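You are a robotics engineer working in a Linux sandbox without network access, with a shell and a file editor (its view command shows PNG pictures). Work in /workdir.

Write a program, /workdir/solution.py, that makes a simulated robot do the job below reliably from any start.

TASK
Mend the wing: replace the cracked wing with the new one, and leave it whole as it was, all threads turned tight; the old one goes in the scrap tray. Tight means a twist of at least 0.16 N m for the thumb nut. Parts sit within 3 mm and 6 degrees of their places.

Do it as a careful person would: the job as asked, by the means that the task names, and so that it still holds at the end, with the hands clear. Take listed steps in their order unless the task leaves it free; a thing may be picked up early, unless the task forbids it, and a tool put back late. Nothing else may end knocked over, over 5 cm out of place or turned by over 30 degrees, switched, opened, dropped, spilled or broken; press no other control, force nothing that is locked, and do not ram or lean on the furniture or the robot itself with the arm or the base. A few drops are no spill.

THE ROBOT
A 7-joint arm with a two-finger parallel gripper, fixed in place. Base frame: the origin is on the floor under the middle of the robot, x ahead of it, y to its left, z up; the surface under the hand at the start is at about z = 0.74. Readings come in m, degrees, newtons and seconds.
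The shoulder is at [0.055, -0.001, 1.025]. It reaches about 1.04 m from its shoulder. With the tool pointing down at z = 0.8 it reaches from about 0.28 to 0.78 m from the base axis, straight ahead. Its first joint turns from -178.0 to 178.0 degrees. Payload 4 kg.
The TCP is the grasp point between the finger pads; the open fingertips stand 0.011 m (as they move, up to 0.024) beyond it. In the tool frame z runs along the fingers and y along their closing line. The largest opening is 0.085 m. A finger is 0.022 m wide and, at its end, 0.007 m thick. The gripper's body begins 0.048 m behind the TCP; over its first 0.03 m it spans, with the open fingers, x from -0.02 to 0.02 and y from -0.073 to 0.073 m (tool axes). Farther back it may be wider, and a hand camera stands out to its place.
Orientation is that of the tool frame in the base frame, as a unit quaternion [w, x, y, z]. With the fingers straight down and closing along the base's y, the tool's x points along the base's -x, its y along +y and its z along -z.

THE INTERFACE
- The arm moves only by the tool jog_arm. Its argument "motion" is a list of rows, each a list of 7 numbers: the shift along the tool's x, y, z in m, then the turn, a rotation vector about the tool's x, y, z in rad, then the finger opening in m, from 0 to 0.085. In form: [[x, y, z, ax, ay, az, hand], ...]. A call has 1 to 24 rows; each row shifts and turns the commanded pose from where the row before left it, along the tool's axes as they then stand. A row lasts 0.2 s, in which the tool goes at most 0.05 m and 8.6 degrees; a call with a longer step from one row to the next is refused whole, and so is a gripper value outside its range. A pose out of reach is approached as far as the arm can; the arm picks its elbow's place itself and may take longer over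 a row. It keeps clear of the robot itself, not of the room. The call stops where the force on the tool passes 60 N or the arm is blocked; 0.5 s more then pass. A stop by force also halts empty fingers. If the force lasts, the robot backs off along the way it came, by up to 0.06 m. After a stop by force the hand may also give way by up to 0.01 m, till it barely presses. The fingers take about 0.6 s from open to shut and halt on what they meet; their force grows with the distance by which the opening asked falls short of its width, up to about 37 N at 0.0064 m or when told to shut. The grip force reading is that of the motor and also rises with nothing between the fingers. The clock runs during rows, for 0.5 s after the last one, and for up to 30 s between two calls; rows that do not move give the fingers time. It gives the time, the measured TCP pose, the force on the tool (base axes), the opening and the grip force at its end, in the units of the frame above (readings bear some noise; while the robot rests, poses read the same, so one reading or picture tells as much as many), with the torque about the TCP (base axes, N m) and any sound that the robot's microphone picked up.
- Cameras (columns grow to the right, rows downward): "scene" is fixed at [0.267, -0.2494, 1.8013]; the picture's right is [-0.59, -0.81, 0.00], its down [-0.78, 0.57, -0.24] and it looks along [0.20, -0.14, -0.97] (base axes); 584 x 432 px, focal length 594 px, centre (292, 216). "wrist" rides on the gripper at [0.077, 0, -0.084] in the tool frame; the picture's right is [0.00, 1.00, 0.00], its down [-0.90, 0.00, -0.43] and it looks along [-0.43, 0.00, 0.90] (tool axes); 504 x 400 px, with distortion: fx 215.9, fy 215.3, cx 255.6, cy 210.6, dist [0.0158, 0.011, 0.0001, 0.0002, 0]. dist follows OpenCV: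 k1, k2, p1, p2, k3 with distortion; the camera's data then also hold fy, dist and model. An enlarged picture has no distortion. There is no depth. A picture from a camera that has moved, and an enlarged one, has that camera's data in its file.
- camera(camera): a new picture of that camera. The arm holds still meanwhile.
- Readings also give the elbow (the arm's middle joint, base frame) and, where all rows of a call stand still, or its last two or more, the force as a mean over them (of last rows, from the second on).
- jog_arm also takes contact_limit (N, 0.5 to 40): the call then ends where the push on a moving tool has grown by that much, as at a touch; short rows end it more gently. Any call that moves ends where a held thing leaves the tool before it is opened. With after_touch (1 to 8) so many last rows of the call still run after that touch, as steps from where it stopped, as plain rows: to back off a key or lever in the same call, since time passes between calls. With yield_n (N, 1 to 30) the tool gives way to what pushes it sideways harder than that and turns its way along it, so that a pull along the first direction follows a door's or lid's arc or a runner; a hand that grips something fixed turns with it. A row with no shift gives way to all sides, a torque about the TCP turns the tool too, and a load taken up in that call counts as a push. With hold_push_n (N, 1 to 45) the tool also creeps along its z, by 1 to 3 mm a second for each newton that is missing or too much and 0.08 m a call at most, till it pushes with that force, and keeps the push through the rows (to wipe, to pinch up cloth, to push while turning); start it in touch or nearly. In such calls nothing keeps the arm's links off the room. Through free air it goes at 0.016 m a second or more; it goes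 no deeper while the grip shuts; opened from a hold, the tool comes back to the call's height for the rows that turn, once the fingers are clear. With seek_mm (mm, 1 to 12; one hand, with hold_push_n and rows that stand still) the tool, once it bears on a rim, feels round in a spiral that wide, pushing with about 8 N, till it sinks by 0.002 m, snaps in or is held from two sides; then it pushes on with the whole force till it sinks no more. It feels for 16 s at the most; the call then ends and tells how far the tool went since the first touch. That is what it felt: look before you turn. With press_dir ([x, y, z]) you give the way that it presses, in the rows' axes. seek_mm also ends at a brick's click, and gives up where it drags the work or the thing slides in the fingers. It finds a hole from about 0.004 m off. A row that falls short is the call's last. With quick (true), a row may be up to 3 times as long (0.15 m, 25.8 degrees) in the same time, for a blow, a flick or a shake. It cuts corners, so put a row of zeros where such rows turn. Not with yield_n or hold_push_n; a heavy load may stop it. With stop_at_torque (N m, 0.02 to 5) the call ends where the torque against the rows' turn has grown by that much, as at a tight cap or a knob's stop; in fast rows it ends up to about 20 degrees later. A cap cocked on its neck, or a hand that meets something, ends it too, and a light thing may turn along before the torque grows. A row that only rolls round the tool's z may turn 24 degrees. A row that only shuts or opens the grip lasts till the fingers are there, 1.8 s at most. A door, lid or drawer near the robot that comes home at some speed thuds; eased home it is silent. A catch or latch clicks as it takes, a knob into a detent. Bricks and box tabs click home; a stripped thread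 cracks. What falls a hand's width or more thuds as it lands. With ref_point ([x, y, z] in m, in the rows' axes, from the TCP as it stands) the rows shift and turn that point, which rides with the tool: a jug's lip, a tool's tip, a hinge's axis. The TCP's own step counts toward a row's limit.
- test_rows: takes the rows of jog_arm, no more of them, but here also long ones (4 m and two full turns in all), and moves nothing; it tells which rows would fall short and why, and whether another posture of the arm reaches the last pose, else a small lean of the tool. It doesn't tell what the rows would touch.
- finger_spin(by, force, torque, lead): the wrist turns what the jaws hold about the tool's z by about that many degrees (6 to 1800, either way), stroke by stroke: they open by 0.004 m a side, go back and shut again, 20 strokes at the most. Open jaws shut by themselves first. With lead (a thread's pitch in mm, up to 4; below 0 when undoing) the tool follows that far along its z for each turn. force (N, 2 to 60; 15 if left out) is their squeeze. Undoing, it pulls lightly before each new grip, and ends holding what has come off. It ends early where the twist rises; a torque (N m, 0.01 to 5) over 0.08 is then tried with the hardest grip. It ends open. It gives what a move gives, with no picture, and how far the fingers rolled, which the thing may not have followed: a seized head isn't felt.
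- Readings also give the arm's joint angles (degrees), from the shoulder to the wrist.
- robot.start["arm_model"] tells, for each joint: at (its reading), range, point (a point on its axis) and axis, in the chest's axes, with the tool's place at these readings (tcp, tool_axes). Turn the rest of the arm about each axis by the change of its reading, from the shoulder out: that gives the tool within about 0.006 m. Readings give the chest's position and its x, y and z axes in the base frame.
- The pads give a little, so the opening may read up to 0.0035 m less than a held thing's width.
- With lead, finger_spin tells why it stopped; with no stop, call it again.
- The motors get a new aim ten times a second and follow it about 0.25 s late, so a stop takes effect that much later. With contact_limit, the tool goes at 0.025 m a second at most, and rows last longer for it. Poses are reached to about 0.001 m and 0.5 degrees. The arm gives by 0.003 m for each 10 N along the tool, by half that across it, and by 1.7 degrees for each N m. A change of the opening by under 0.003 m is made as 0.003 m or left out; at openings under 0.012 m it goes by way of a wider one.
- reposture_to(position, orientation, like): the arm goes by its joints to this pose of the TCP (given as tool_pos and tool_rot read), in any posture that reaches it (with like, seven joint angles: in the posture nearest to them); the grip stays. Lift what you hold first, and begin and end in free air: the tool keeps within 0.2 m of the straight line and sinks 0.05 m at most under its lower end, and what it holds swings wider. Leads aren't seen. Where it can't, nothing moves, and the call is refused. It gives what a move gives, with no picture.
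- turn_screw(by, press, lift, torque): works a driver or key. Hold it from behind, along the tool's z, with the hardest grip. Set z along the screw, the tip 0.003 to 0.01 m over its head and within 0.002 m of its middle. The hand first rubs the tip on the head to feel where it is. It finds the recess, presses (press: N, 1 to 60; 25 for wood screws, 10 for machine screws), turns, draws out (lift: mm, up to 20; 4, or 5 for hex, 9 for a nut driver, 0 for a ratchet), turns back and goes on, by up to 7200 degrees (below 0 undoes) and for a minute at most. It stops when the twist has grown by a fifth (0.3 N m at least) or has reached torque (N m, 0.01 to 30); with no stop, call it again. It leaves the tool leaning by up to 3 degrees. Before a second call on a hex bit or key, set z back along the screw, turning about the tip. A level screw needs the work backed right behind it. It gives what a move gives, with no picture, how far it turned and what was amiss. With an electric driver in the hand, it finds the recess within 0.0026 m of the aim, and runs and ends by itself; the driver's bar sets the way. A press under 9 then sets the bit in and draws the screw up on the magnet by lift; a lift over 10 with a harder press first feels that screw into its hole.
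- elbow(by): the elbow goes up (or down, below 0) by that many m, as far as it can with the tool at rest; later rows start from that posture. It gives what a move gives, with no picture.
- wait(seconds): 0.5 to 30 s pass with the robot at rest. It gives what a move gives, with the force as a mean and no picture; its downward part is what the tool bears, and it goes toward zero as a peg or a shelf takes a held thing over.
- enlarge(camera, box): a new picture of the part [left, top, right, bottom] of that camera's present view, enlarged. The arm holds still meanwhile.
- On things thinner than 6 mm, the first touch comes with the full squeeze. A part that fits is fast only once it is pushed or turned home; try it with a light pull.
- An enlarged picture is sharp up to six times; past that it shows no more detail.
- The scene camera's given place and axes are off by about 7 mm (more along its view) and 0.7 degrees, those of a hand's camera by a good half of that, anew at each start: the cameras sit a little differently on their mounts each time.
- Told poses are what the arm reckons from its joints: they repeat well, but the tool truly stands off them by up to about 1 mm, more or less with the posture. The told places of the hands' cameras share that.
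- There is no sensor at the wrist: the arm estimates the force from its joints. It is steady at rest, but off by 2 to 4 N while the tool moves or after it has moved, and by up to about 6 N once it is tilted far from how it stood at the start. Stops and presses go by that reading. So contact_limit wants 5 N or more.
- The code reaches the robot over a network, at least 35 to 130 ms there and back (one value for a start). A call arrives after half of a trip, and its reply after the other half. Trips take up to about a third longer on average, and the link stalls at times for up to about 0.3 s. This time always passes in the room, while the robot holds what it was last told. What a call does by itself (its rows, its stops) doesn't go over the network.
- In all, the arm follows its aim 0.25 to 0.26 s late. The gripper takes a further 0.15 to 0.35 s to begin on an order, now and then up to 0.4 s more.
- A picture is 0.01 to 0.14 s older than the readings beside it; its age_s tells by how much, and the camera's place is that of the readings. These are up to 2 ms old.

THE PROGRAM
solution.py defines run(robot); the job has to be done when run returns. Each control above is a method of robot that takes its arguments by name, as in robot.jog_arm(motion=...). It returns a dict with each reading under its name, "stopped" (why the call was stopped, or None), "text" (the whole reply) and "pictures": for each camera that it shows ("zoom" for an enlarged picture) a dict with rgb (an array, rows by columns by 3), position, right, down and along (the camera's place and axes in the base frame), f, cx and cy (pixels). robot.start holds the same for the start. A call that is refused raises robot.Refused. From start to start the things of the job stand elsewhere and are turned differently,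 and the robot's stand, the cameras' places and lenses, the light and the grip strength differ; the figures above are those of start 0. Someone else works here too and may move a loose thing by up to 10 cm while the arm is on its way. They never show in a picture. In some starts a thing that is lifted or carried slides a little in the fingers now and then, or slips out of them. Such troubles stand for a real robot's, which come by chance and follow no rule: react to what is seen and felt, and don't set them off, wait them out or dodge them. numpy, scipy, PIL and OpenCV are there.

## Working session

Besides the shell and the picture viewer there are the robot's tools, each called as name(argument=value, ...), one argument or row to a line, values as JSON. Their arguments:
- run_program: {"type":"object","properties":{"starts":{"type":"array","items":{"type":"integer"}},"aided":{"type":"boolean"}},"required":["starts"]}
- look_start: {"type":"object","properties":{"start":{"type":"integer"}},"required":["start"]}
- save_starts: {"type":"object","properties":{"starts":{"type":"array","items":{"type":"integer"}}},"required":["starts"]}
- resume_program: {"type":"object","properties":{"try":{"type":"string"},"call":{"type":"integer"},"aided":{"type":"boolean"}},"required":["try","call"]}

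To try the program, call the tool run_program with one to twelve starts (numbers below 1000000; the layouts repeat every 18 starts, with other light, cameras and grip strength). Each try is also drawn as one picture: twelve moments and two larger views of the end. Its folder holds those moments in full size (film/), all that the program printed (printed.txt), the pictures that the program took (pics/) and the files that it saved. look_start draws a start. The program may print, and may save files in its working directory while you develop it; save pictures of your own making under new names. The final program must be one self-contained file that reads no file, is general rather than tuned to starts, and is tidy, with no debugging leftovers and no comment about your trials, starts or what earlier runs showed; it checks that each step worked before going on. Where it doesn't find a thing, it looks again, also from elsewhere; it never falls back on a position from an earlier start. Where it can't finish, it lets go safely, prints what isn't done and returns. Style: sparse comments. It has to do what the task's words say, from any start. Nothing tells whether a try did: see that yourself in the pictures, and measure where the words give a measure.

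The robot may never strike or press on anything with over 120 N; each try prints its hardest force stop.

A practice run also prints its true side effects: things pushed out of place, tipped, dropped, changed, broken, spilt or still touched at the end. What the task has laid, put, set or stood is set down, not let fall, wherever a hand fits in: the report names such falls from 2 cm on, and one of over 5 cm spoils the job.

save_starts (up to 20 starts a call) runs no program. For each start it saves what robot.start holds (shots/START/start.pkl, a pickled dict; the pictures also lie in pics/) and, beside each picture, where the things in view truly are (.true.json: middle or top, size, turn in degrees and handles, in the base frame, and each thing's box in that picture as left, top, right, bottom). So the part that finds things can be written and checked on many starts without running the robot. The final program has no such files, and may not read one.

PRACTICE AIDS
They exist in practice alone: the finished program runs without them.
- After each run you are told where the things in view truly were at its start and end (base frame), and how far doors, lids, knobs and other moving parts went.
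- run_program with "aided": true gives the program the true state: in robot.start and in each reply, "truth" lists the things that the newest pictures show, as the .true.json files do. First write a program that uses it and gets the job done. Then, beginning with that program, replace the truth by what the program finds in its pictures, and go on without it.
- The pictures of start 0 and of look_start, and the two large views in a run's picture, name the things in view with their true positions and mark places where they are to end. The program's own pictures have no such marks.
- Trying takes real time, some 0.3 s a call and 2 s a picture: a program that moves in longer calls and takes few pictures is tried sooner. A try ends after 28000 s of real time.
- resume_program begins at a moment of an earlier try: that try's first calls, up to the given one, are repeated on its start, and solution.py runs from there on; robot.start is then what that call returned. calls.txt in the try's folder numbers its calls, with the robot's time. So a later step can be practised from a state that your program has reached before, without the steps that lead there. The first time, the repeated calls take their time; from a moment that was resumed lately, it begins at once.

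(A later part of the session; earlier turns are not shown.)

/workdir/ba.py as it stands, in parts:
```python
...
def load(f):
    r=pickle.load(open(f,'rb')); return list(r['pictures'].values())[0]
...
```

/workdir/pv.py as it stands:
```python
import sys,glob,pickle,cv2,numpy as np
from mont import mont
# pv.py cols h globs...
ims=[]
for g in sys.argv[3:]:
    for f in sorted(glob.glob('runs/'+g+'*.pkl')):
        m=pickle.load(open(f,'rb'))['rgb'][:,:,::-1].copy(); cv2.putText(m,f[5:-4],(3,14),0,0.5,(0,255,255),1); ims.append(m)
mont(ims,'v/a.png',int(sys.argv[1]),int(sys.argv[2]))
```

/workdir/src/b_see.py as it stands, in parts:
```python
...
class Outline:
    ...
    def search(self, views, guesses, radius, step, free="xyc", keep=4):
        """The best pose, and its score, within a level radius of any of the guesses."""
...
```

```bash
cd /workdir && ls runs | tail -12; ls runs/017* | head -30; python3 - <<'E'
import pickle,numpy as np
for i in range(18):
    s=pickle.load(open(f'shots/{i}/start.pkl','rb'))
    print(i,s['joint angles'],s['tool_pos'],s['elbow'],s['chest position'])
s=pickle.load(open(f'shots/0/start.pkl','rb'))
print(s['arm_model'])
print([k for k in s])
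E
```

```text
016_start17
016_start4
016_start5
016_start7
016_start8
016_start9
017_start11
017_start16
017_start4
017_start6
017_start7
017_start8
runs/017_start11:
calls.txt
film
film.png
log.txt
p001_find_mount_w.pkl
p002_find_mount_z.pkl
p003_calibrate_z.pkl
p004_calibrate_z.pkl
p005_calibrate_z.pkl
p006_calibrate_z.pkl
p007_calibrate_z.pkl
p008_calibrate_z.pkl
p009_calibrate_z.pkl
p010_calibrate_z.pkl
p011_survey_w.pkl
p012_at_hand_z.pkl
p013_at_hand_z.pkl
p014_at_hand_z.pkl
p015_at_hand_z.pkl
p016_at_hand_z.pkl
p017_at_hand_z.pkl
p018_at_hand_z.pkl
p019_at_hand_z.pkl
p020_park_w.pkl
p021_survey_w.pkl
p022_at_hand_z.pkl
p023_at_hand_z.pkl
p024_at_hand_z.pkl
p025_at_hand_z.pkl
0 [-77.2, 18.5, 0.8, 82.4, -0.3, 79.0, -101.9] [0.1546, -0.4331, 1.0549] [0.0841, -0.132, 1.424] [-0.0, -0.0003, 1.025]
1 [28.7, 12.5, -14.0, 82.5, 3.0, 85.4, 137.4] [0.3669, 0.2553, 1.1017] [0.141, 0.038, 1.4359] [0.0001, 0.0, 1.0248]
2 [-4.1, 14.3, 36.5, 85.3, -8.5, 83.2, -139.3] [0.4076, -0.2127, 1.0842] [0.1669, -0.0141, 1.432] [0.0, -0.0, 1.0249]
3 [45.9, 14.9, -4.9, 82.4, 1.3, 82.7, 129.2] [0.3306, 0.3198, 1.0822] [0.1391, 0.0742, 1.4309] [-0.0001, -0.0, 1.0248]
4 [-40.7, 12.9, 4.7, 87.0, -1.1, 80.1, -134.5] [0.3502, -0.2822, 1.0713] [0.128, -0.0662, 1.435] [0.0, 0.0, 1.0248]
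5 [-62.6, 4.3, 1.9, 88.7, -0.2, 87.0, -115.6] [0.2115, -0.3105, 1.1184] [0.0701, -0.0309, 1.4439] [0.0001, 0.0002, 1.0248]
6 [-88.7, 15.6, 0.8, 81.5, -0.2, 82.9, -90.5] [0.0668, -0.4246, 1.0818] [0.057, -0.1131, 1.4301] [0.0001, 0.0001, 1.0248]
7 [16.3, 9.6, 39.7, 93.1, -6.2, 79.6, -155.9] [0.418, -0.106, 1.0719] [0.133, 0.0141, 1.439] [-0.0, 0.0, 1.025]
8 [-16.2, 22.6, 29.3, 78.6, -11.0, 81.5, -134.8] [0.4405, -0.268, 1.0553] [0.216, -0.052, 1.4121] [-0.0001, -0.0, 1.0248]
9 [-15.5, 26.5, 28.8, 73.1, -12.5, 83.5, -136.8] [0.4742, -0.2658, 1.0535] [0.242, -0.0569, 1.4] [-0.0001, -0.0001, 1.0249]
10 [-84.0, 19.9, 0.7, 83.0, -0.3, 77.1, -95.2] [0.1042, -0.448, 1.0407] [0.0701, -0.143, 1.42] [0.0, -0.0001, 1.0247]
11 [57.2, 3.8, -1.3, 89.3, 0.1, 86.8, 121.5] [0.2382, 0.292, 1.1185] [0.079, 0.02, 1.445] [0.0002, -0.0, 1.0248]
12 [-35.2, 23.3, -63.6, 87.0, 20.9, 82.7, 150.9] [0.4562, 0.0576, 1.0661] [0.1871, -0.0999, 1.413] [-0.0001, 0.0001, 1.0249]
13 [-23.1, 13.7, 24.2, 76.3, -5.6, 91.1, -133.4] [0.3728, -0.2694, 1.1291] [0.1522, -0.046, 1.4329] [0.0001, 0.0001, 1.0249]
14 [-3.8, 14.7, -35.9, 77.6, 8.7, 90.4, 148.9] [0.4288, 0.1544, 1.1262] [0.1631, -0.013, 1.4329] [-0.0, 0.0, 1.0247]
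15 [18.6, 12.7, 37.0, 84.0, -7.6, 85.8, -161.7] [0.4532, -0.0675, 1.101] [0.1529, 0.024, 1.4342] [-0.0001, 0.0, 1.0248]
16 [-73.3, 18.7, 0.2, 86.3, -0.1, 74.9, -106.4] [0.1862, -0.4206, 1.0321] [0.0941, -0.131, 1.423] [0.0001, 0.0001, 1.0248]
17 [50.1, 32.1, 94.8, 81.9, -32.4, 99.3, -140.2] [0.4597, -0.0265, 1.1164] [0.2161, 0.1679, 1.3782] [-0.0001, 0.0001, 1.025]
{'at': [-77.25, 18.55, 0.82, 82.37, -0.26, 78.96, -101.94], 'range': [[-175.0, 175.0], [-126.0, 126.0], [-175.0, 175.0], [2.0, 145.0], [-175.0, 175.0], [-117.0, 117.0], [-175.0, 175.0]], 'point': [[0.06, 0.0, -0.1284], [0.0548, -0.0012, 0.0], [0.0633, -0.0679, 0.1995], [0.0843, -0.1318, 0.3989], [0.1328, -0.3307, 0.3594], [0.1545, -0.4324, 0.3394], [0.1548, -0.4328, 0.1719]], 'axis': [[0.0, 0.0, 1.0], [0.9753, 0.2208, 0.0], [-0.0702, 0.3102, -0.9481], [0.9782, 0.2075, -0.0046], [-0.2029, 0.9607, 0.1893], [0.9784, 0.2067, -0.0001], [-0.0004, 0.0022, 1.0]], 'slides': [False, False, False, False, False, False, False], 'tcp': [0.1548, -0.4331, 0.0299], 'tool_axes': [[-1.0, 0.0003, -0.0004], [0.0003, 1.0, -0.0022], [0.0004, -0.0022, -1.0]]}
['stopped', 'text', 'clock', 'tool_pos', 'tool_rot', 'contact_force', 'moment', 'width', 'grasp_force', 'joint angles', 'elbow', 'chest position', 'chest axes', 'pictures', 'arm_model']
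```

View /workdir/start0/pics/000_scene.png

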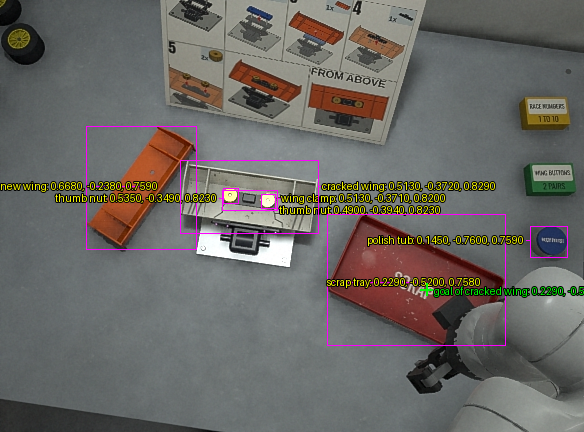

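```bash
cd /workdir && python3 - <<'E'
import pickle,glob,numpy as np
for r in ('017_start4','017_start8'):
    last=None
    for f in sorted(glob.glob(f'runs/{r}/p*.pkl')):
        P=pickle.load(open(f,'rb'))['reading']; j=np.array(P['joint angles']); p=np.array(P['tool_pos'])
        if last is None or abs(j-last)[:6].max()>12:
            print(f[5:-4],j.round().astype(int).tolist(),p.round(2).tolist(),'az %.0f'%np.degrees(np.arctan2(p[1],p[0]-.06)),'el z %.2f'%P['elbow'][2]); last=j
E
```

```text
017_start4/p001_find_mount_w [-47, -11, 17, 111, 6, 47, -6] [0.21, -0.37, 1.12] az -67 el z 1.44
017_start4/p003_calibrate_z [-52, 54, 30, 52, -24, 79, -104] [0.35, -0.57, 0.89] az -63 el z 1.27
017_start4/p004_calibrate_z [-36, 56, 37, 55, -13, 86, -116] [0.36, -0.49, 0.89] az -58 el z 1.26
017_start4/p005_calibrate_z [-54, 54, 38, 45, -30, 88, -135] [0.32, -0.59, 0.94] az -66 el z 1.27
017_start4/p006_calibrate_z [-22, 34, 36, 105, 16, 30, -72] [0.31, -0.47, 0.91] az -63 el z 1.37
017_start4/p007_calibrate_z [-85, 48, -27, 52, 10, 85, 100] [0.27, -0.56, 0.97] az -70 el z 1.31
017_start4/p008_calibrate_z [-99, 48, -26, 72, -6, 59, 85] [0.24, -0.57, 0.89] az -73 el z 1.31
017_start4/p009_calibrate_z [-76, 38, -13, 82, 9, 61, 62] [0.25, -0.49, 0.89] az -69 el z 1.35
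017_start4/p010_calibrate_z [-63, 57, -4, 44, 19, 88, 59] [0.28, -0.58, 0.9] az -70 el z 1.25
017_start4/p011_survey_w [-31, 0, 8, 102, 28, 60, -62] [0.3, -0.36, 1.12] az -56 el z 1.45
017_start4/p012_at_hand_z [-71, 51, -2, 64, 2, 65, 40] [0.27, -0.57, 0.84] az -70 el z 1.29
017_start4/p020_park_w [-65, 28, -8, 101, 5, 51, 55] [0.28, -0.38, 0.89] az -59 el z 1.40
017_start4/p021_survey_w [-34, 0, 5, 102, 29, 60, -62] [0.3, -0.36, 1.12] az -56 el z 1.45
017_start4/p022_at_hand_z [-67, 55, -5, 56, 5, 69, 32] [0.33, -0.58, 0.84] az -65 el z 1.27
017_start4/p030_park_w [-33, 54, -8, 50, 7, 76, 28] [0.62, -0.33, 0.89] az -31 el z 1.27
017_start4/p031_survey_w [-20, -1, 18, 102, 29, 60, -62] [0.3, -0.36, 1.12] az -56 el z 1.45
017_start4/p032_at_hand_z [-66, 52, 2, 59, -2, 69, 68] [0.3, -0.57, 0.86] az -67 el z 1.28
017_start4/p033_park_w [-106, 16, 5, 121, -3, 43, 113] [-0.05, -0.31, 0.89] az -110 el z 1.43
017_start4/p034_survey_w [-68, 1, -29, 102, 29, 60, -62] [0.3, -0.36, 1.12] az -56 el z 1.45
017_start4/p035_locate_w [-113, 24, -2, 86, -8, 73, 114] [-0.07, -0.43, 1.0] az -107 el z 1.41
017_start4/p037_locate_z [-120, 8, 2, 108, -8, 68, 124] [-0.07, -0.29, 1.0] az -114 el z 1.44
017_start4/p038_at_hand_z [-70, 57, -4, 46, 3, 77, 67] [0.3, -0.61, 0.87] az -69 el z 1.25
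017_start4/p039_locate_w [-80, 35, -8, 72, -3, 71, 74] [0.24, -0.52, 0.97] az -71 el z 1.37
017_start4/p041_locate_z [-79, 19, -10, 98, -5, 60, 72] [0.24, -0.39, 0.97] az -66 el z 1.42
017_start4/p042_locate_w [-112, 23, -2, 86, -7, 73, 113] [-0.06, -0.43, 1.0] az -106 el z 1.41
017_start4/p044_locate_z [-118, 7, 1, 109, -8, 68, 123] [-0.06, -0.29, 1.0] az -112 el z 1.44
017_start4/p045_at_hand_z [-59, 58, 28, 46, -24, 80, -100] [0.3, -0.61, 0.87] az -69 el z 1.24
017_start4/p046_scrap_old_wing_w [-75, 29, 32, 104, -18, 53, -66] [0.0, -0.43, 0.89] az -97 el z 1.39
017_start4/p047_locate_w [-120, 26, -14, 89, -2, 68, 108] [-0.06, -0.44, 0.97] az -105 el z 1.41
017_start4/p049_locate_z [-129, 10, -12, 110, -6, 63, 120] [-0.06, -0.3, 0.97] az -112 el z 1.44
017_start4/p050_locate_w [-121, 24, -15, 86, -2, 72, 108] [-0.06, -0.43, 1.0] az -106 el z 1.41
017_start4/p052_locate_z [-130, 7, -12, 109, -6, 67, 121] [-0.06, -0.29, 1.0] az -112 el z 1.44
017_start4/p053_survey_w [-146, -23, -78, 101, -10, 55, -24] [0.3, -0.35, 1.12] az -56 el z 1.41
017_start4/p054_locate_w [-175, -36, -89, 91, -38, 69, 30] [0.36, -0.39, 1.06] az -53 el z 1.36
017_start4/p058_locate_w [-140, -18, -82, 85, -16, 76, 54] [0.39, -0.26, 1.18] az -38 el z 1.42
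017_start4/p060_locate_z [-113, -28, -65, 97, -20, 74, 46] [0.4, -0.14, 1.13] az -22 el z 1.39
017_start4/p061_at_hand_z [-174, -48, -87, 87, -48, 75, -2] [0.42, -0.37, 1.03] az -46 el z 1.30
017_start4/p062_locate_w [-141, -22, -79, 85, -21, 77, 59] [0.39, -0.26, 1.17] az -38 el z 1.41
017_start4/p064_locate_z [-116, -32, -63, 97, -25, 76, 51] [0.4, -0.14, 1.13] az -22 el z 1.38
017_start4/p065_at_hand_z [-174, -50, -84, 87, -51, 78, 0] [0.42, -0.37, 1.03] az -46 el z 1.29
017_start4/p066_locate_w [-142, -22, -79, 85, -21, 76, 60] [0.4, -0.26, 1.17] az -38 el z 1.41
017_start4/p068_locate_z [-116, -33, -63, 98, -26, 76, 52] [0.4, -0.14, 1.13] az -22 el z 1.38
017_start4/p069_at_hand_z [-174, -51, -83, 87, -52, 78, 1] [0.43, -0.37, 1.03] az -45 el z 1.28
017_start4/p070_locate_w [-142, -22, -79, 86, -22, 76, 60] [0.4, -0.26, 1.17] az -38 el z 1.41
017_start4/p072_locate_z [-116, -33, -63, 98, -27, 75, 54] [0.4, -0.14, 1.13] az -22 el z 1.37
017_start4/p073_at_hand_z [-175, -51, -84, 87, -53, 77, 1] [0.43, -0.37, 1.02] az -45 el z 1.28
017_start4/p074_locate_w [-141, -23, -78, 86, -23, 75, 62] [0.4, -0.26, 1.17] az -38 el z 1.41
017_start4/p076_locate_z [-116, -34, -62, 99, -27, 75, 54] [0.4, -0.14, 1.12] az -22 el z 1.37
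017_start4/p077_at_hand_z [-174, -52, -83, 87, -54, 77, 2] [0.43, -0.37, 1.02] az -45 el z 1.28
017_start8/p001_find_mount_w [-16, -11, 20, 111, 8, 48, -8] [0.37, -0.26, 1.12] az -40 el z 1.44
017_start8/p003_calibrate_z [-24, 55, 32, 52, -26, 79, -86] [0.58, -0.37, 0.89] az -36 el z 1.26
017_start8/p004_calibrate_z [-4, 52, 41, 67, -12, 74, -98] [0.54, -0.31, 0.89] az -33 el z 1.28
017_start8/p005_calibrate_z [-26, 56, 39, 41, -32, 90, -119] [0.57, -0.4, 0.94] az -38 el z 1.26
017_start8/p006_calibrate_z [-3, 29, 34, 112, 7, 16, -41] [0.48, -0.33, 0.91] az -38 el z 1.39
017_start8/p007_calibrate_z [-54, 54, -26, 38, 12, 95, 118] [0.51, -0.42, 0.97] az -43 el z 1.27
017_start8/p008_calibrate_z [-67, 58, -26, 51, -3, 77, 97] [0.5, -0.45, 0.89] az -46 el z 1.25
017_start8/p009_calibrate_z [-53, 42, -16, 76, 11, 64, 81] [0.46, -0.38, 0.89] az -44 el z 1.34
017_start8/p010_calibrate_z [-36, 56, -6, 46, 23, 82, 73] [0.54, -0.43, 0.9] az -42 el z 1.26
017_start8/p011_survey_w [-30, -8, 2, 107, 9, 50, -17] [0.39, -0.25, 1.13] az -37 el z 1.44
017_start8/p012_at_hand_z [-44, 54, -3, 58, 3, 68, 56] [0.53, -0.43, 0.84] az -43 el z 1.27
017_start8/p020_park_w [-51, 29, -10, 100, 6, 52, 84] [0.38, -0.31, 0.89] az -44 el z 1.39
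017_start8/p021_survey_w [-38, -8, -5, 107, 7, 49, -15] [0.39, -0.25, 1.13] az -37 el z 1.44
017_start8/p022_at_hand_z [-41, 56, -10, 56, 9, 69, 47] [0.57, -0.38, 0.84] az -37 el z 1.26
017_start8/p030_park_w [-82, 27, -15, 104, 9, 50, 107] [0.19, -0.4, 0.89] az -71 el z 1.40
017_start8/p031_survey_w [-62, -8, -25, 106, 2, 49, -10] [0.39, -0.25, 1.13] az -37 el z 1.44
017_start8/p032_at_hand_z [-53, 58, -35, 55, 31, 75, 68] [0.55, -0.41, 0.86] az -40 el z 1.25
017_start8/p033_park_w [-22, 42, -36, 84, 26, 62, 25] [0.58, -0.01, 0.89] az -1 el z 1.34
017_start8/p034_survey_w [-47, -8, -12, 107, 5, 49, -13] [0.39, -0.25, 1.13] az -37 el z 1.44
017_start8/p035_locate_w [-80, 49, 3, 38, -9, 98, 126] [0.19, -0.59, 1.01] az -77 el z 1.30
017_start8/p037_locate_z [-88, 31, 3, 72, -7, 83, 137] [0.09, -0.49, 1.01] az -86 el z 1.39
017_start8/p038_at_hand_z [-29, 62, 38, 42, -33, 83, -82] [0.58, -0.43, 0.87] az -40 el z 1.22
017_start8/p039_scrap_old_wing_w [-52, 46, 39, 75, -29, 69, -41] [0.23, -0.54, 0.89] az -72 el z 1.31
017_start8/p040_locate_w [-80, 49, 1, 44, -7, 92, 125] [0.2, -0.59, 0.98] az -77 el z 1.30
017_start8/p042_locate_z [-88, 33, 0, 74, -6, 79, 135] [0.11, -0.5, 0.98] az -84 el z 1.38
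017_start8/p043_locate_w [-80, 48, 0, 41, -7, 96, 125] [0.2, -0.59, 1.01] az -77 el z 1.31
017_start8/p045_locate_z [-88, 30, 2, 74, -7, 82, 136] [0.1, -0.49, 1.01] az -85 el z 1.39
017_start8/p046_survey_w [-78, -9, -38, 106, -4, 49, -4] [0.39, -0.25, 1.13] az -37 el z 1.44
017_start8/p047_locate_w [-67, 25, -51, 98, 13, 63, 59] [0.44, -0.18, 0.98] az -25 el z 1.41
017_start8/p049_locate_z [-56, 43, -45, 67, 22, 77, 62] [0.55, -0.28, 0.98] az -30 el z 1.34
017_start8/p050_at_hand_z [-16, 41, 14, 97, -13, 43, -144] [0.5, -0.2, 0.8] az -25 el z 1.34
017_start8/p051_at_hand_z [-39, 60, 6, 38, -5, 82, -93] [0.58, -0.43, 0.88] az -40 el z 1.23
017_start8/p053_check_seated_w [-64, 45, -35, 58, 16, 82, 81] [0.47, -0.42, 0.98] az -45 el z 1.32
017_start8/p055_check_seated_z [-77, 28, -40, 89, 11, 68, 81] [0.38, -0.32, 0.98] az -45 el z 1.40
017_start8/p056_locate_w [-35, 28, -39, 101, 15, 51, 35] [0.51, -0.02, 0.93] az -3 el z 1.40
017_start8/p058_locate_z [-36, 40, -36, 80, 18, 62, 44] [0.59, -0.11, 0.93] az -12 el z 1.35
017_start8/p059_at_hand_z [-17, 49, -27, 90, 28, 48, 24] [0.58, -0.01, 0.79] az -1 el z 1.30
017_start8/p060_at_hand_z [-51, 56, -30, 55, 25, 74, 72] [0.55, -0.41, 0.87] az -40 el z 1.26
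017_start8/p062_check_seated_w [-66, 49, -36, 62, 19, 75, 80] [0.48, -0.42, 0.93] az -45 el z 1.30
017_start8/p064_check_seated_z [-75, 36, -40, 88, 16, 62, 79] [0.4, -0.34, 0.93] az -45 el z 1.37
017_start8/p065_locate_w [-86, 31, -40, 104, 15, 53, 86] [0.31, -0.33, 0.9] az -53 el z 1.39
017_start8/p067_locate_z [-77, 43, -38, 82, 19, 63, 84] [0.39, -0.41, 0.9] az -51 el z 1.34
017_start8/p068_at_hand_z [-63, 42, -27, 105, 29, 39, 63] [0.38, -0.31, 0.79] az -44 el z 1.34
017_start8/p069_at_hand_z [-56, 58, -36, 55, 31, 76, 102] [0.53, -0.43, 0.87] az -43 el z 1.25
017_start8/p076_locate_w [-112, 34, -40, 99, 17, 59, 112] [0.13, -0.42, 0.9] az -81 el z 1.37
017_start8/p078_locate_z [-98, 44, -37, 80, 18, 67, 106] [0.2, -0.49, 0.9] az -74 el z 1.33
017_start8/p079_at_hand_z [-91, 41, -28, 110, 30, 37, 88] [0.19, -0.4, 0.79] az -71 el z 1.34
017_start8/p080_locate_w [-112, 34, -40, 98, 17, 59, 112] [0.13, -0.42, 0.9] az -81 el z 1.37
017_start8/p082_locate_z [-98, 44, -36, 80, 18, 67, 106] [0.2, -0.49, 0.9] az -74 el z 1.33
017_start8/p083_survey_w [-87, -10, -44, 106, -7, 49, -1] [0.39, -0.25, 1.13] az -37 el z 1.44
017_start8/p084_locate_w [-101, 40, -30, 83, 13, 65, 116] [0.14, -0.49, 0.9] az -80 el z 1.35
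017_start8/p086_locate_z [-89, 51, -27, 60, 14, 76, 112] [0.22, -0.57, 0.9] az -74 el z 1.29
017_start8/p087_at_hand_z [-86, 46, -22, 95, 23, 44, 97] [0.22, -0.47, 0.79] az -72 el z 1.32
017_start8/p088_at_hand_z [-48, 58, -30, 52, 25, 76, 100] [0.57, -0.38, 0.87] az -37 el z 1.25
017_start8/p095_survey_w [-44, -8, -10, 107, 6, 50, -14] [0.39, -0.25, 1.13] az -37 el z 1.44
```

```bash
cd /workdir && python3 pv.py 3 400 '017_start4/p0[123]1_survey' '017_start8/p0[13]1_survey' '017_start8/p020_park' && cat runs/017_start8/printed.txt && cat tl.py mont.py
```

```text
The first nut bears 0.27 N m.
Trying again: the second nut is not where it was.
The second nut bears 0.26 N m.
The wing is replaced and both nuts are tight.
import pickle,glob,time,sys
exec(open('/workdir/src/a_arm.py').read()); exec(open('/workdir/src/b_see.py').read())
from mont import mont
np.set_printoptions(suppress=True,precision=4,linewidth=170)
CAM_R=np.array([[0,-0.903,-0.43],[1,0,0],[0,-0.43,0.903]]); OFF=np.array([0.077,0,-0.0849])@CAM_R
def lv(f,fix=(0.,)*6):
    P=pickle.load(open(f,'rb')); v=View(P,None,fix)
    if not f.endswith('_s.pkl') and P['position'][2]<1.35: v.told_place=np.array(P['reading']['tool_pos'])+v.told_axes@OFF
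    else: v.fix=np.zeros(6)
    v.P=P; v.name=f[5:-4]; return v
def views(pat,fix=(0.,)*6): return [lv(f,fix) for f in sorted(glob.glob('runs/'+pat+'*.pkl'))]
def truth(v,name): return [t for t in v.P['truth'] if t['name']==name]
def draw(v,fits,k=2,text=''):
    im=cv2.resize(v.rgb[:,:,::-1],None,fx=k,fy=k,interpolation=cv2.INTER_CUBIC)
    for o,p in fits:
        for u in v.project(o.points@p.R.T+p.p): cv2.circle(im,tuple(np.int32(np.clip(((u+.5)*k-.5)*16,-1e6,1e6))),20,(0,255,0),-1,cv2.LINE_AA,4)
    cv2.putText(im,getattr(v,'name','')+' '+text,(3,14*k),0,0.45*k,(255,255,0),k)
    return im
def calib(run,verbose=False):
    fix=np.zeros(6); vs=views(run+'/*cal_z',fix)
    N=np.array([t['centre'] for t in truth(vs[2],'thumb nut')])-0.007*UP; N0=N.copy()
    for rad in (0.01,0.002):
        obs=[]
        for v in vs:
            for j in range(2):
                p,s=NUT.search([v],[Pose(N[j],np.eye(3))],rad,0.0008,'xy'); p,s=NUT.refine([v],p,'xy',0.0001,0.00002); obs.append((v,j,v.project(p.at(0,0,0.014)),s))
        def res(x):
            fix[:]=x[6:]; X=x[:6].reshape(2,3)+0.014*UP
            return np.concatenate([(v.project(X[j])-uv)/v.scale(X[j])*1e4 for v,j,uv,s in obs]+[x[6:9]/0.005,x[9:]/0.01])
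        s=least_squares(res,np.r_[N.ravel(),fix],x_scale=0.001,loss='soft_l1'); res(s.x); N=s.x[:6].reshape(2,3)
        if verbose: print(run,(N-N0).ravel()*1000,np.linalg.norm(N[0]-N[1])*1000,fix*1000,'rms mm',s.fun[:-6].std()/10,'\n  sc',np.round([o[3] for o in obs],2),'\n  res',s.fun[:-6].round(1),'\n  sd',np.sqrt(np.diag(np.linalg.inv(s.jac.T@s.jac)))*1000)
    return fix,N
import sys,cv2,numpy as np
def mont(files,out,cols=3,h=520):
    ims=[]
    for f in files:
        m=cv2.imread(f) if isinstance(f,str) else f
        m=cv2.resize(m,None,fx=h/m.shape[0],fy=h/m.shape[0],interpolation=cv2.INTER_CUBIC)
        if isinstance(f,str): cv2.putText(m,'/'.join(f.split('/')[-3:])[-40:],(5,18),0,0.5,(0,255,255),1)
        ims.append(m)
    w=max(m.shape[1] for m in ims)
    ims=[np.pad(m,((0,0),(0,w-m.shape[1]),(0,0))) for m in ims]
    while len(ims)%cols: ims.append(ims[0]*0)
    cv2.imwrite(out,np.vstack([np.hstack(ims[i:i+cols]) for i in range(0,len(ims),cols)]))
if __name__=='__main__':
    mont(sys.argv[4:],sys.argv[1],int(sys.argv[2]),int(sys.argv[3]))
```

View /workdir/v/a.png

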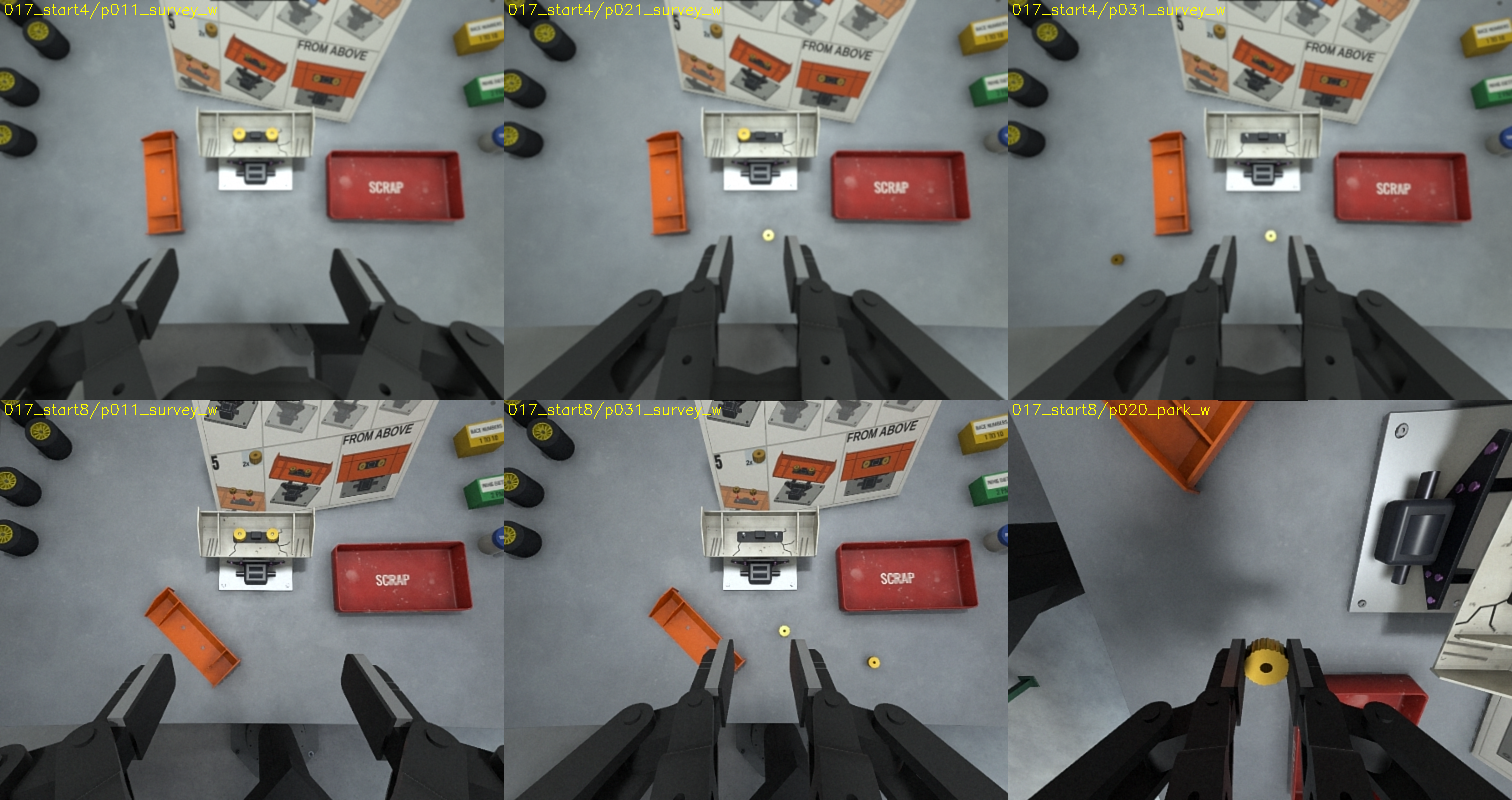

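```bash
cd /workdir && python3 - <<'E'
import re
for r in ('017_start6','017_start11','017_start8','017_start7','017_start16'):
    print(r); out=[]; cur=[]
    for l in open(f'runs/{r}/log.txt'):
        if l.startswith('>  twist'): cur=[]
        if l.startswith('twist'):
            mz=float(re.search(r'Mz (\S+)',l)[1]); w=float(re.search(r' w (\S+)',l)[1]); g=re.search(r' w \S+ (\S+)',l)[1]; y=float(re.search(r' y(\S+) l',l)[1])
            nuts=re.findall(r'thumb\[(.*?)\] y(\S+)',l); p=eval(re.search(r'\[.*?\]',l)[0])
            n=min(nuts,key=lambda n:sum((a-b)**2 for a,b in zip(eval(n[0]),p))) if nuts else ('0,0,0','0')
            cur.append((mz,w,g,y,float(n[1]),eval(n[0])[2]))
        if l.startswith('<  twist'):
            a,b,c=cur[-3:]
            print('  shut %.2f load %.2f open %.2f  diff %.2f | w %.4f %.4f g %s | nut %.0f->%.0f phase %.0f->%.0f z %.4f'%(a[0],b[0],c[0],b[0]-c[0],a[1],b[1],b[2],a[4],c[4],(a[4]-a[3])%30,(b[4]-b[3])%30,c[5]))
E
```

```text
017_start6
  shut 0.05 load 0.17 open 0.08  diff 0.09 | w 0.0232 0.0232 g 29.9 | nut -179->169 phase 16->16 z 0.8230
  shut -0.06 load 0.22 open 0.02  diff 0.20 | w 0.0232 0.0232 g 29.8 | nut 169->160 phase 14->17 z 0.8230
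  shut 0.06 load 0.27 open 0.11  diff 0.16 | w 0.0232 0.0235 g 29.7 | nut 160->152 phase 15->18 z 0.8230
  shut 0.23 load 0.22 open 0.01  diff 0.21 | w 0.0232 0.0241 g 30.0 | nut 149->149 phase 14->26 z 0.8230
  shut 0.08 load 0.18 open 0.08  diff 0.10 | w 0.0235 0.0241 g 29.8 | nut 149->149 phase 24->6 z 0.8230
  shut 0.05 load 0.08 open 0.00  diff 0.08 | w 0.0241 0.0232 g 30.2 | nut 149->148 phase 4->15 z 0.8230
  shut 0.07 load 0.26 open -0.06  diff 0.32 | w 0.0232 0.0235 g 29.9 | nut 148->148 phase 13->24 z 0.8230
  shut 0.14 load 0.16 open 0.01  diff 0.15 | w 0.0235 0.0241 g 30.2 | nut 148->147 phase 23->4 z 0.8230
  shut 0.03 load 0.19 open 0.06  diff 0.13 | w 0.0241 0.0232 g 29.8 | nut 147->147 phase 2->14 z 0.8230
  shut -0.10 load 0.20 open 0.04  diff 0.16 | w 0.0232 0.0235 g 29.5 | nut 147->147 phase 12->24 z 0.8230
  shut 0.21 load 0.14 open -0.04  diff 0.18 | w 0.0235 0.0241 g 29.9 | nut 147->147 phase 22->4 z 0.8230
  shut 0.01 load 0.13 open 0.05  diff 0.08 | w 0.0241 0.0232 g 29.4 | nut 147->147 phase 2->14 z 0.8230
  shut -0.15 load 0.15 open -0.10  diff 0.25 | w 0.0235 0.0235 g 29.6 | nut 146->146 phase 11->23 z 0.8230
  shut 0.02 load 0.15 open 0.03  diff 0.12 | w 0.0235 0.0241 g 29.7 | nut 146->146 phase 21->3 z 0.8230
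  shut 0.06 load -0.01 open -0.09  diff 0.08 | w 0.0241 0.0232 g 29.7 | nut 146->146 phase 1->13 z 0.8230
  shut 0.02 load 0.30 open 0.08  diff 0.22 | w 0.0235 0.0235 g 29.3 | nut 145->145 phase 10->22 z 0.8230
  shut -0.21 load 0.08 open 0.12  diff -0.04 | w 0.0235 0.0241 g 30.4 | nut 145->145 phase 20->2 z 0.8230
  shut 0.22 load -0.02 open -0.06  diff 0.04 | w 0.0241 0.0235 g 29.4 | nut 145->145 phase 0->12 z 0.8230
  shut -0.16 load 0.35 open 0.12  diff 0.23 | w 0.0235 0.0235 g 29.8 | nut 145->144 phase 10->20 z 0.8230
  shut 0.11 load 0.08 open 0.09  diff -0.01 | w 0.0235 0.0241 g 29.4 | nut 144->144 phase 19->1 z 0.8230
  shut 0.09 load -0.06 open -0.15  diff 0.09 | w 0.0241 0.0235 g 29.9 | nut 144->144 phase 29->11 z 0.8230
  shut 0.03 load 0.30 open -0.06  diff 0.36 | w 0.0235 0.0235 g 30.0 | nut 144->143 phase 9->20 z 0.8230
  shut 0.00 load 0.25 open 0.12  diff 0.13 | w 0.0235 0.0241 g 29.8 | nut 143->143 phase 18->30 z 0.8230
  shut 0.18 load 0.01 open 0.14  diff -0.13 | w 0.0241 0.0235 g 30.0 | nut 143->143 phase 28->10 z 0.8230
017_start11
  shut 0.01 load 0.10 open 0.04  diff 0.06 | w 0.0232 0.0232 g 36.0 | nut 166->154 phase 16->16 z 0.8240
  shut 0.04 load 0.06 open 0.09  diff -0.03 | w 0.0232 0.0232 g 35.5 | nut 154->142 phase 14->13 z 0.8240
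  shut -0.04 load -0.01 open -0.02  diff 0.01 | w 0.0235 0.0235 g 36.0 | nut 142->130 phase 11->11 z 0.8240
  shut 0.05 load 0.07 open 0.08  diff -0.01 | w 0.0232 0.0232 g 36.2 | nut 14->2 phase 14->14 z 0.8240
  shut 0.00 load 0.05 open -0.06  diff 0.11 | w 0.0235 0.0235 g 35.6 | nut 2->-10 phase 11->12 z 0.8240
  shut 0.04 load 0.08 open 0.03  diff 0.05 | w 0.0235 0.0235 g 35.5 | nut -10->-22 phase 9->9 z 0.8240
  shut -0.01 load 0.03 open 0.01  diff 0.02 | w 0.0235 0.0235 g 36.1 | nut -138->-149 phase 11->12 z 0.8230
  shut -0.02 load 0.02 open 0.05  diff -0.03 | w 0.0235 0.0235 g 35.9 | nut -149->-160 phase 10->10 z 0.8230
  shut 0.09 load 0.12 open 0.04  diff 0.08 | w 0.0235 0.0235 g 36.4 | nut -160->-172 phase 9->9 z 0.8230
  shut -0.11 load 0.19 open 0.05  diff 0.14 | w 0.0235 0.0235 g 35.5 | nut 132->132 phase 11->23 z 0.8230
  shut -0.01 load 0.04 open -0.02  diff 0.06 | w 0.0235 0.0240 g 35.2 | nut 132->132 phase 22->3 z 0.8230
  shut 0.07 load 0.19 open 0.12  diff 0.07 | w 0.0240 0.0232 g 36.1 | nut 132->132 phase 2->13 z 0.8230
  shut 0.09 load 0.26 open 0.04  diff 0.22 | w 0.0235 0.0235 g 35.3 | nut 131->131 phase 10->22 z 0.8230
  shut 0.21 load 0.16 open -0.01  diff 0.17 | w 0.0235 0.0240 g 35.6 | nut 131->130 phase 20->1 z 0.8230
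  shut 0.13 load 0.01 open 0.07  diff -0.06 | w 0.0240 0.0235 g 35.5 | nut 130->130 phase 29->12 z 0.8230
  shut -0.03 load 0.39 open 0.00  diff 0.39 | w 0.0235 0.0235 g 35.4 | nut 130->130 phase 10->21 z 0.8230
  shut 0.06 load 0.06 open 0.01  diff 0.05 | w 0.0235 0.0240 g 36.3 | nut 130->130 phase 20->1 z 0.8230
  shut -0.02 load -0.03 open 0.09  diff -0.12 | w 0.0240 0.0235 g 35.9 | nut 130->130 phase 29->11 z 0.8230
  shut 0.05 load 0.19 open 0.03  diff 0.16 | w 0.0235 0.0235 g 35.7 | nut 129->129 phase 8->20 z 0.8230
  shut 0.21 load 0.17 open 0.09  diff 0.08 | w 0.0235 0.0240 g 35.8 | nut 129->129 phase 18->0 z 0.8230
  shut 0.10 load 0.10 open 0.12  diff -0.02 | w 0.0240 0.0235 g 35.8 | nut 129->129 phase 28->10 z 0.8230
  shut 0.16 load 0.38 open 0.09  diff 0.29 | w 0.0235 0.0235 g 35.5 | nut 128->128 phase 7->19 z 0.8230
  shut 0.10 load 0.13 open -0.15  diff 0.28 | w 0.0232 0.0240 g 36.3 | nut 128->128 phase 17->29 z 0.8230
  shut 0.20 load 0.10 open 0.05  diff 0.05 | w 0.0240 0.0235 g 35.5 | nut 128->128 phase 27->9 z 0.8230
  shut -0.07 load -0.09 open -0.12  diff 0.03 | w 0.0232 0.0232 g 35.7 | nut -105->-117 phase 14->14 z 0.8230
  shut -0.05 load -0.10 open -0.09  diff -0.01 | w 0.0232 0.0232 g 35.9 | nut -117->-128 phase 13->13 z 0.8230
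  shut -0.12 load 0.19 open 0.17  diff 0.02 | w 0.0235 0.0232 g 36.3 | nut -128->-136 phase 11->15 z 0.8230
  shut 0.09 load 0.05 open 0.05  diff 0.00 | w 0.0240 0.0235 g 35.6 | nut -153->-153 phase 26->8 z 0.8230
  shut -0.06 load 0.22 open 0.07  diff 0.15 | w 0.0235 0.0232 g 35.6 | nut -153->-153 phase 7->18 z 0.8230
  shut 0.11 load 0.03 open -0.04  diff 0.07 | w 0.0232 0.0240 g 35.4 | nut -153->-154 phase 16->27 z 0.8230
  shut -0.04 load 0.09 open 0.05  diff 0.04 | w 0.0240 0.0235 g 35.9 | nut -154->-154 phase 25->7 z 0.8230
  shut -0.04 load 0.04 open -0.08  diff 0.12 | w 0.0240 0.0232 g 36.0 | nut -154->-154 phase 5->17 z 0.8230
  shut 0.17 load -0.04 open -0.18  diff 0.14 | w 0.0232 0.0240 g 35.8 | nut -154->-155 phase 15->26 z 0.8230
  shut -0.02 load 0.09 open 0.08  diff 0.01 | w 0.0235 0.0240 g 36.1 | nut -155->-155 phase 24->6 z 0.8230
  shut -0.18 load 0.10 open -0.02  diff 0.12 | w 0.0240 0.0232 g 35.7 | nut -155->-155 phase 5->16 z 0.8230
  shut -0.02 load 0.21 open 0.07  diff 0.14 | w 0.0232 0.0240 g 35.6 | nut -155->-156 phase 14->25 z 0.8230
  shut 0.03 load 0.10 open 0.09  diff 0.01 | w 0.0235 0.0240 g 36.2 | nut -156->-156 phase 23->5 z 0.8230
  shut 0.04 load 0.21 open 0.09  diff 0.12 | w 0.0240 0.0232 g 35.4 | nut -156->-156 phase 3->15 z 0.8230
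  shut 0.05 load 0.34 open 0.16  diff 0.18 | w 0.0232 0.0240 g 35.3 | nut -156->-156 phase 13->25 z 0.8230
  shut 0.10 load 0.11 open -0.04  diff 0.15 | w 0.0235 0.0240 g 35.7 | nut -157->-157 phase 22->4 z 0.8230
  shut -0.05 load 0.15 open 0.05  diff 0.10 | w 0.0240 0.0232 g 36.1 | nut -157->-157 phase 2->14 z 0.8230
  shut 0.12 load 0.19 open -0.05  diff 0.24 | w 0.0232 0.0235 g 36.0 | nut -157->-157 phase 13->24 z 0.8230
  shut 0.01 load 0.00 open -0.01  diff 0.01 | w 0.0235 0.0240 g 36.2 | nut -158->-158 phase 21->3 z 0.8230
  shut 0.07 load -0.09 open -0.05  diff -0.04 | w 0.0240 0.0232 g 36.0 | nut -158->-158 phase 1->13 z 0.8230
  shut -0.13 load 0.06 open 0.03  diff 0.03 | w 0.0235 0.0235 g 35.4 | nut -158->-158 phase 12->23 z 0.8230
  shut 0.02 load 0.19 open 0.09  diff 0.10 | w 0.0235 0.0240 g 35.5 | nut -159->-159 phase 20->2 z 0.8230
  shut 0.12 load 0.13 open 0.04  diff 0.09 | w 0.0240 0.0232 g 36.3 | nut -159->-159 phase 1->12 z 0.8230
  shut -0.21 load 0.28 open 0.15  diff 0.13 | w 0.0235 0.0235 g 35.7 | nut -159->-159 phase 10->22 z 0.8230
017_start8
  shut 0.08 load 0.36 open 0.09  diff 0.27 | w 0.0235 0.0235 g 40.4 | nut 84->84 phase 9->21 z 0.8230
  shut 0.17 load 0.13 open 0.06  diff 0.07 | w 0.0235 0.0241 g 41.1 | nut 84->84 phase 19->1 z 0.8230
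  shut 0.07 load 0.04 open 0.14  diff -0.10 | w 0.0241 0.0235 g 40.6 | nut 84->84 phase 29->11 z 0.8230
  shut 0.05 load 0.34 open 0.11  diff 0.23 | w 0.0235 0.0235 g 41.2 | nut 83->83 phase 8->20 z 0.8230
  shut 0.17 load 0.11 open 0.04  diff 0.07 | w 0.0232 0.0241 g 40.3 | nut 83->83 phase 18->30 z 0.8230
  shut 0.05 load -0.05 open -0.03  diff -0.02 | w 0.0241 0.0235 g 40.6 | nut 83->83 phase 28->10 z 0.8230
  shut 0.17 load 0.27 open -0.01  diff 0.28 | w 0.0235 0.0235 g 40.6 | nut 82->82 phase 8->19 z 0.8230
  shut 0.06 load 0.25 open 0.12  diff 0.13 | w 0.0232 0.0241 g 40.9 | nut 82->82 phase 17->29 z 0.8230
  shut 0.11 load 0.16 open 0.20  diff -0.04 | w 0.0241 0.0235 g 40.7 | nut 82->82 phase 27->9 z 0.8230
  shut -0.18 load 0.34 open 0.07  diff 0.27 | w 0.0235 0.0232 g 40.1 | nut 82->81 phase 7->18 z 0.8230
  shut 0.04 load 0.31 open 0.12  diff 0.19 | w 0.0232 0.0241 g 41.0 | nut 81->81 phase 16->28 z 0.8230
  shut 0.11 load 0.02 open 0.01  diff 0.01 | w 0.0241 0.0235 g 40.9 | nut 81->81 phase 26->8 z 0.8230
  shut 0.04 load -0.13 open -0.01  diff -0.12 | w 0.0241 0.0235 g 41.1 | nut 132->132 phase 27->9 z 0.8230
  shut 0.01 load 0.22 open 0.05  diff 0.17 | w 0.0235 0.0232 g 40.6 | nut 132->131 phase 7->18 z 0.8230
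  shut 0.13 load 0.19 open 0.08  diff 0.11 | w 0.0232 0.0241 g 40.7 | nut 131->131 phase 16->28 z 0.8230
  shut 0.06 load 0.09 open 0.10  diff -0.01 | w 0.0241 0.0235 g 40.5 | nut 131->131 phase 26->8 z 0.8230
  shut 0.09 load 0.18 open 0.02  diff 0.16 | w 0.0241 0.0232 g 40.3 | nut 131->130 phase 6->17 z 0.8230
  shut 0.13 load 0.19 open 0.03  diff 0.16 | w 0.0232 0.0241 g 41.0 | nut 130->130 phase 15->27 z 0.8230
  shut 0.07 load 0.18 open 0.18  diff 0.00 | w 0.0241 0.0235 g 41.0 | nut 130->130 phase 25->7 z 0.8230
  shut 0.03 load 0.23 open 0.08  diff 0.15 | w 0.0241 0.0232 g 40.8 | nut 130->129 phase 5->17 z 0.8230
  shut -0.02 load 0.40 open 0.13  diff 0.27 | w 0.0232 0.0241 g 40.5 | nut 129->129 phase 14->26 z 0.8230
  shut 0.00 load 0.03 open 0.02  diff 0.01 | w 0.0235 0.0241 g 40.3 | nut 129->129 phase 24->6 z 0.8230
  shut -0.01 load 0.21 open 0.02  diff 0.19 | w 0.0241 0.0232 g 40.9 | nut 129->128 phase 4->15 z 0.8230
  shut 0.12 load 0.42 open 0.16  diff 0.26 | w 0.0232 0.0241 g 40.6 | nut 128->128 phase 13->25 z 0.8230
017_start7
  shut 0.05 load -0.01 open 0.02  diff -0.03 | w 0.0232 0.0232 g 41.4 | nut 90->78 phase 15->15 z 0.8240
  shut 0.00 load -0.05 open -0.06  diff 0.01 | w 0.0232 0.0232 g 41.8 | nut 78->66 phase 13->13 z 0.8240
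  shut 0.02 load 0.03 open 0.05  diff -0.02 | w 0.0236 0.0236 g 41.0 | nut 67->55 phase 12->12 z 0.8240
  shut 0.12 load 0.19 open -0.04  diff 0.23 | w 0.0232 0.0236 g 41.4 | nut -59->-68 phase 16->18 z 0.8230
  shut 0.05 load 0.45 open 0.18  diff 0.27 | w 0.0232 0.0236 g 41.6 | nut -68->-72 phase 17->24 z 0.8230
  shut 0.13 load 0.16 open 0.01  diff 0.15 | w 0.0236 0.0240 g 41.0 | nut -72->-72 phase 23->5 z 0.8230
  shut -0.03 load -0.11 open -0.09  diff -0.02 | w 0.0240 0.0240 g 41.5 | nut -42->-54 phase 3->3 z 0.8240
  shut -0.01 load 0.12 open 0.15  diff -0.03 | w 0.0240 0.0240 g 42.0 | nut -54->-66 phase 1->1 z 0.8240
  shut -0.04 load -0.01 open -0.01  diff 0.00 | w 0.0240 0.0240 g 41.9 | nut -66->-78 phase 29->29 z 0.8240
  shut -0.10 load 0.01 open 0.03  diff -0.02 | w 0.0240 0.0240 g 41.6 | nut 162->149 phase 27->26 z 0.8240
  shut 0.06 load 0.06 open 0.09  diff -0.03 | w 0.0240 0.0240 g 42.0 | nut 149->137 phase 24->24 z 0.8240
  shut 0.18 load 0.00 open 0.04  diff -0.04 | w 0.0236 0.0236 g 41.8 | nut 137->125 phase 22->23 z 0.8240
  shut 0.13 load -0.07 open -0.05  diff -0.02 | w 0.0236 0.0236 g 41.8 | nut 4->-8 phase 19->19 z 0.8230
  shut 0.02 load -0.02 open 0.01  diff -0.03 | w 0.0232 0.0232 g 41.4 | nut -8->-20 phase 17->17 z 0.8230
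  shut 0.03 load -0.03 open 0.00  diff -0.03 | w 0.0232 0.0232 g 42.3 | nut -20->-32 phase 15->15 z 0.8230
  shut 0.04 load 0.24 open -0.05  diff 0.29 | w 0.0232 0.0240 g 42.1 | nut -89->-90 phase 16->26 z 0.8230
  shut 0.04 load 0.22 open 0.10  diff 0.12 | w 0.0240 0.0236 g 41.5 | nut -90->-90 phase 25->7 z 0.8230
  shut 0.00 load 0.31 open 0.00  diff 0.31 | w 0.0240 0.0232 g 41.3 | nut -90->-90 phase 5->16 z 0.8230
017_start16
  shut 0.09 load 0.22 open -0.07  diff 0.29 | w 0.0232 0.0239 g 36.6 | nut 90->89 phase 16->26 z 0.8230
  shut 0.14 load 0.20 open 0.10  diff 0.10 | w 0.0239 0.0236 g 37.1 | nut 89->89 phase 24->6 z 0.8230
  shut 0.10 load 0.22 open 0.18  diff 0.04 | w 0.0239 0.0232 g 36.6 | nut 89->89 phase 4->16 z 0.8230
  shut -0.05 load 0.25 open -0.01  diff 0.26 | w 0.0232 0.0239 g 36.9 | nut 89->88 phase 14->25 z 0.8230
  shut 0.05 load -0.03 open -0.05  diff 0.02 | w 0.0236 0.0239 g 37.0 | nut 88->88 phase 24->5 z 0.8230
  shut 0.03 load 0.39 open 0.15  diff 0.24 | w 0.0239 0.0232 g 36.7 | nut 88->88 phase 4->15 z 0.8230
  shut 0.28 load -0.02 open -0.04  diff 0.02 | w 0.0239 0.0236 g 37.0 | nut 100->100 phase 25->8 z 0.8230
  shut -0.05 load 0.17 open -0.05  diff 0.22 | w 0.0239 0.0232 g 36.7 | nut 100->100 phase 5->17 z 0.8230
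  shut 0.01 load 0.19 open -0.02  diff 0.21 | w 0.0232 0.0239 g 36.8 | nut 100->100 phase 15->27 z 0.8230
  shut 0.13 load 0.10 open -0.06  diff 0.16 | w 0.0236 0.0236 g 37.2 | nut 99->99 phase 24->6 z 0.8230
  shut 0.15 load 0.18 open -0.05  diff 0.23 | w 0.0239 0.0232 g 36.9 | nut 99->99 phase 4->16 z 0.8230
  shut 0.07 load 0.26 open 0.16  diff 0.10 | w 0.0232 0.0239 g 36.7 | nut 99->98 phase 14->25 z 0.8230
  shut 0.07 load 0.33 open 0.23  diff 0.10 | w 0.0236 0.0239 g 37.1 | nut 98->98 phase 23->6 z 0.8230
  shut 0.11 load 0.25 open 0.04  diff 0.21 | w 0.0239 0.0232 g 37.0 | nut 98->97 phase 4->15 z 0.8230
  shut 0.11 load 0.19 open -0.05  diff 0.24 | w 0.0232 0.0236 g 37.1 | nut 98->97 phase 13->24 z 0.8230
```

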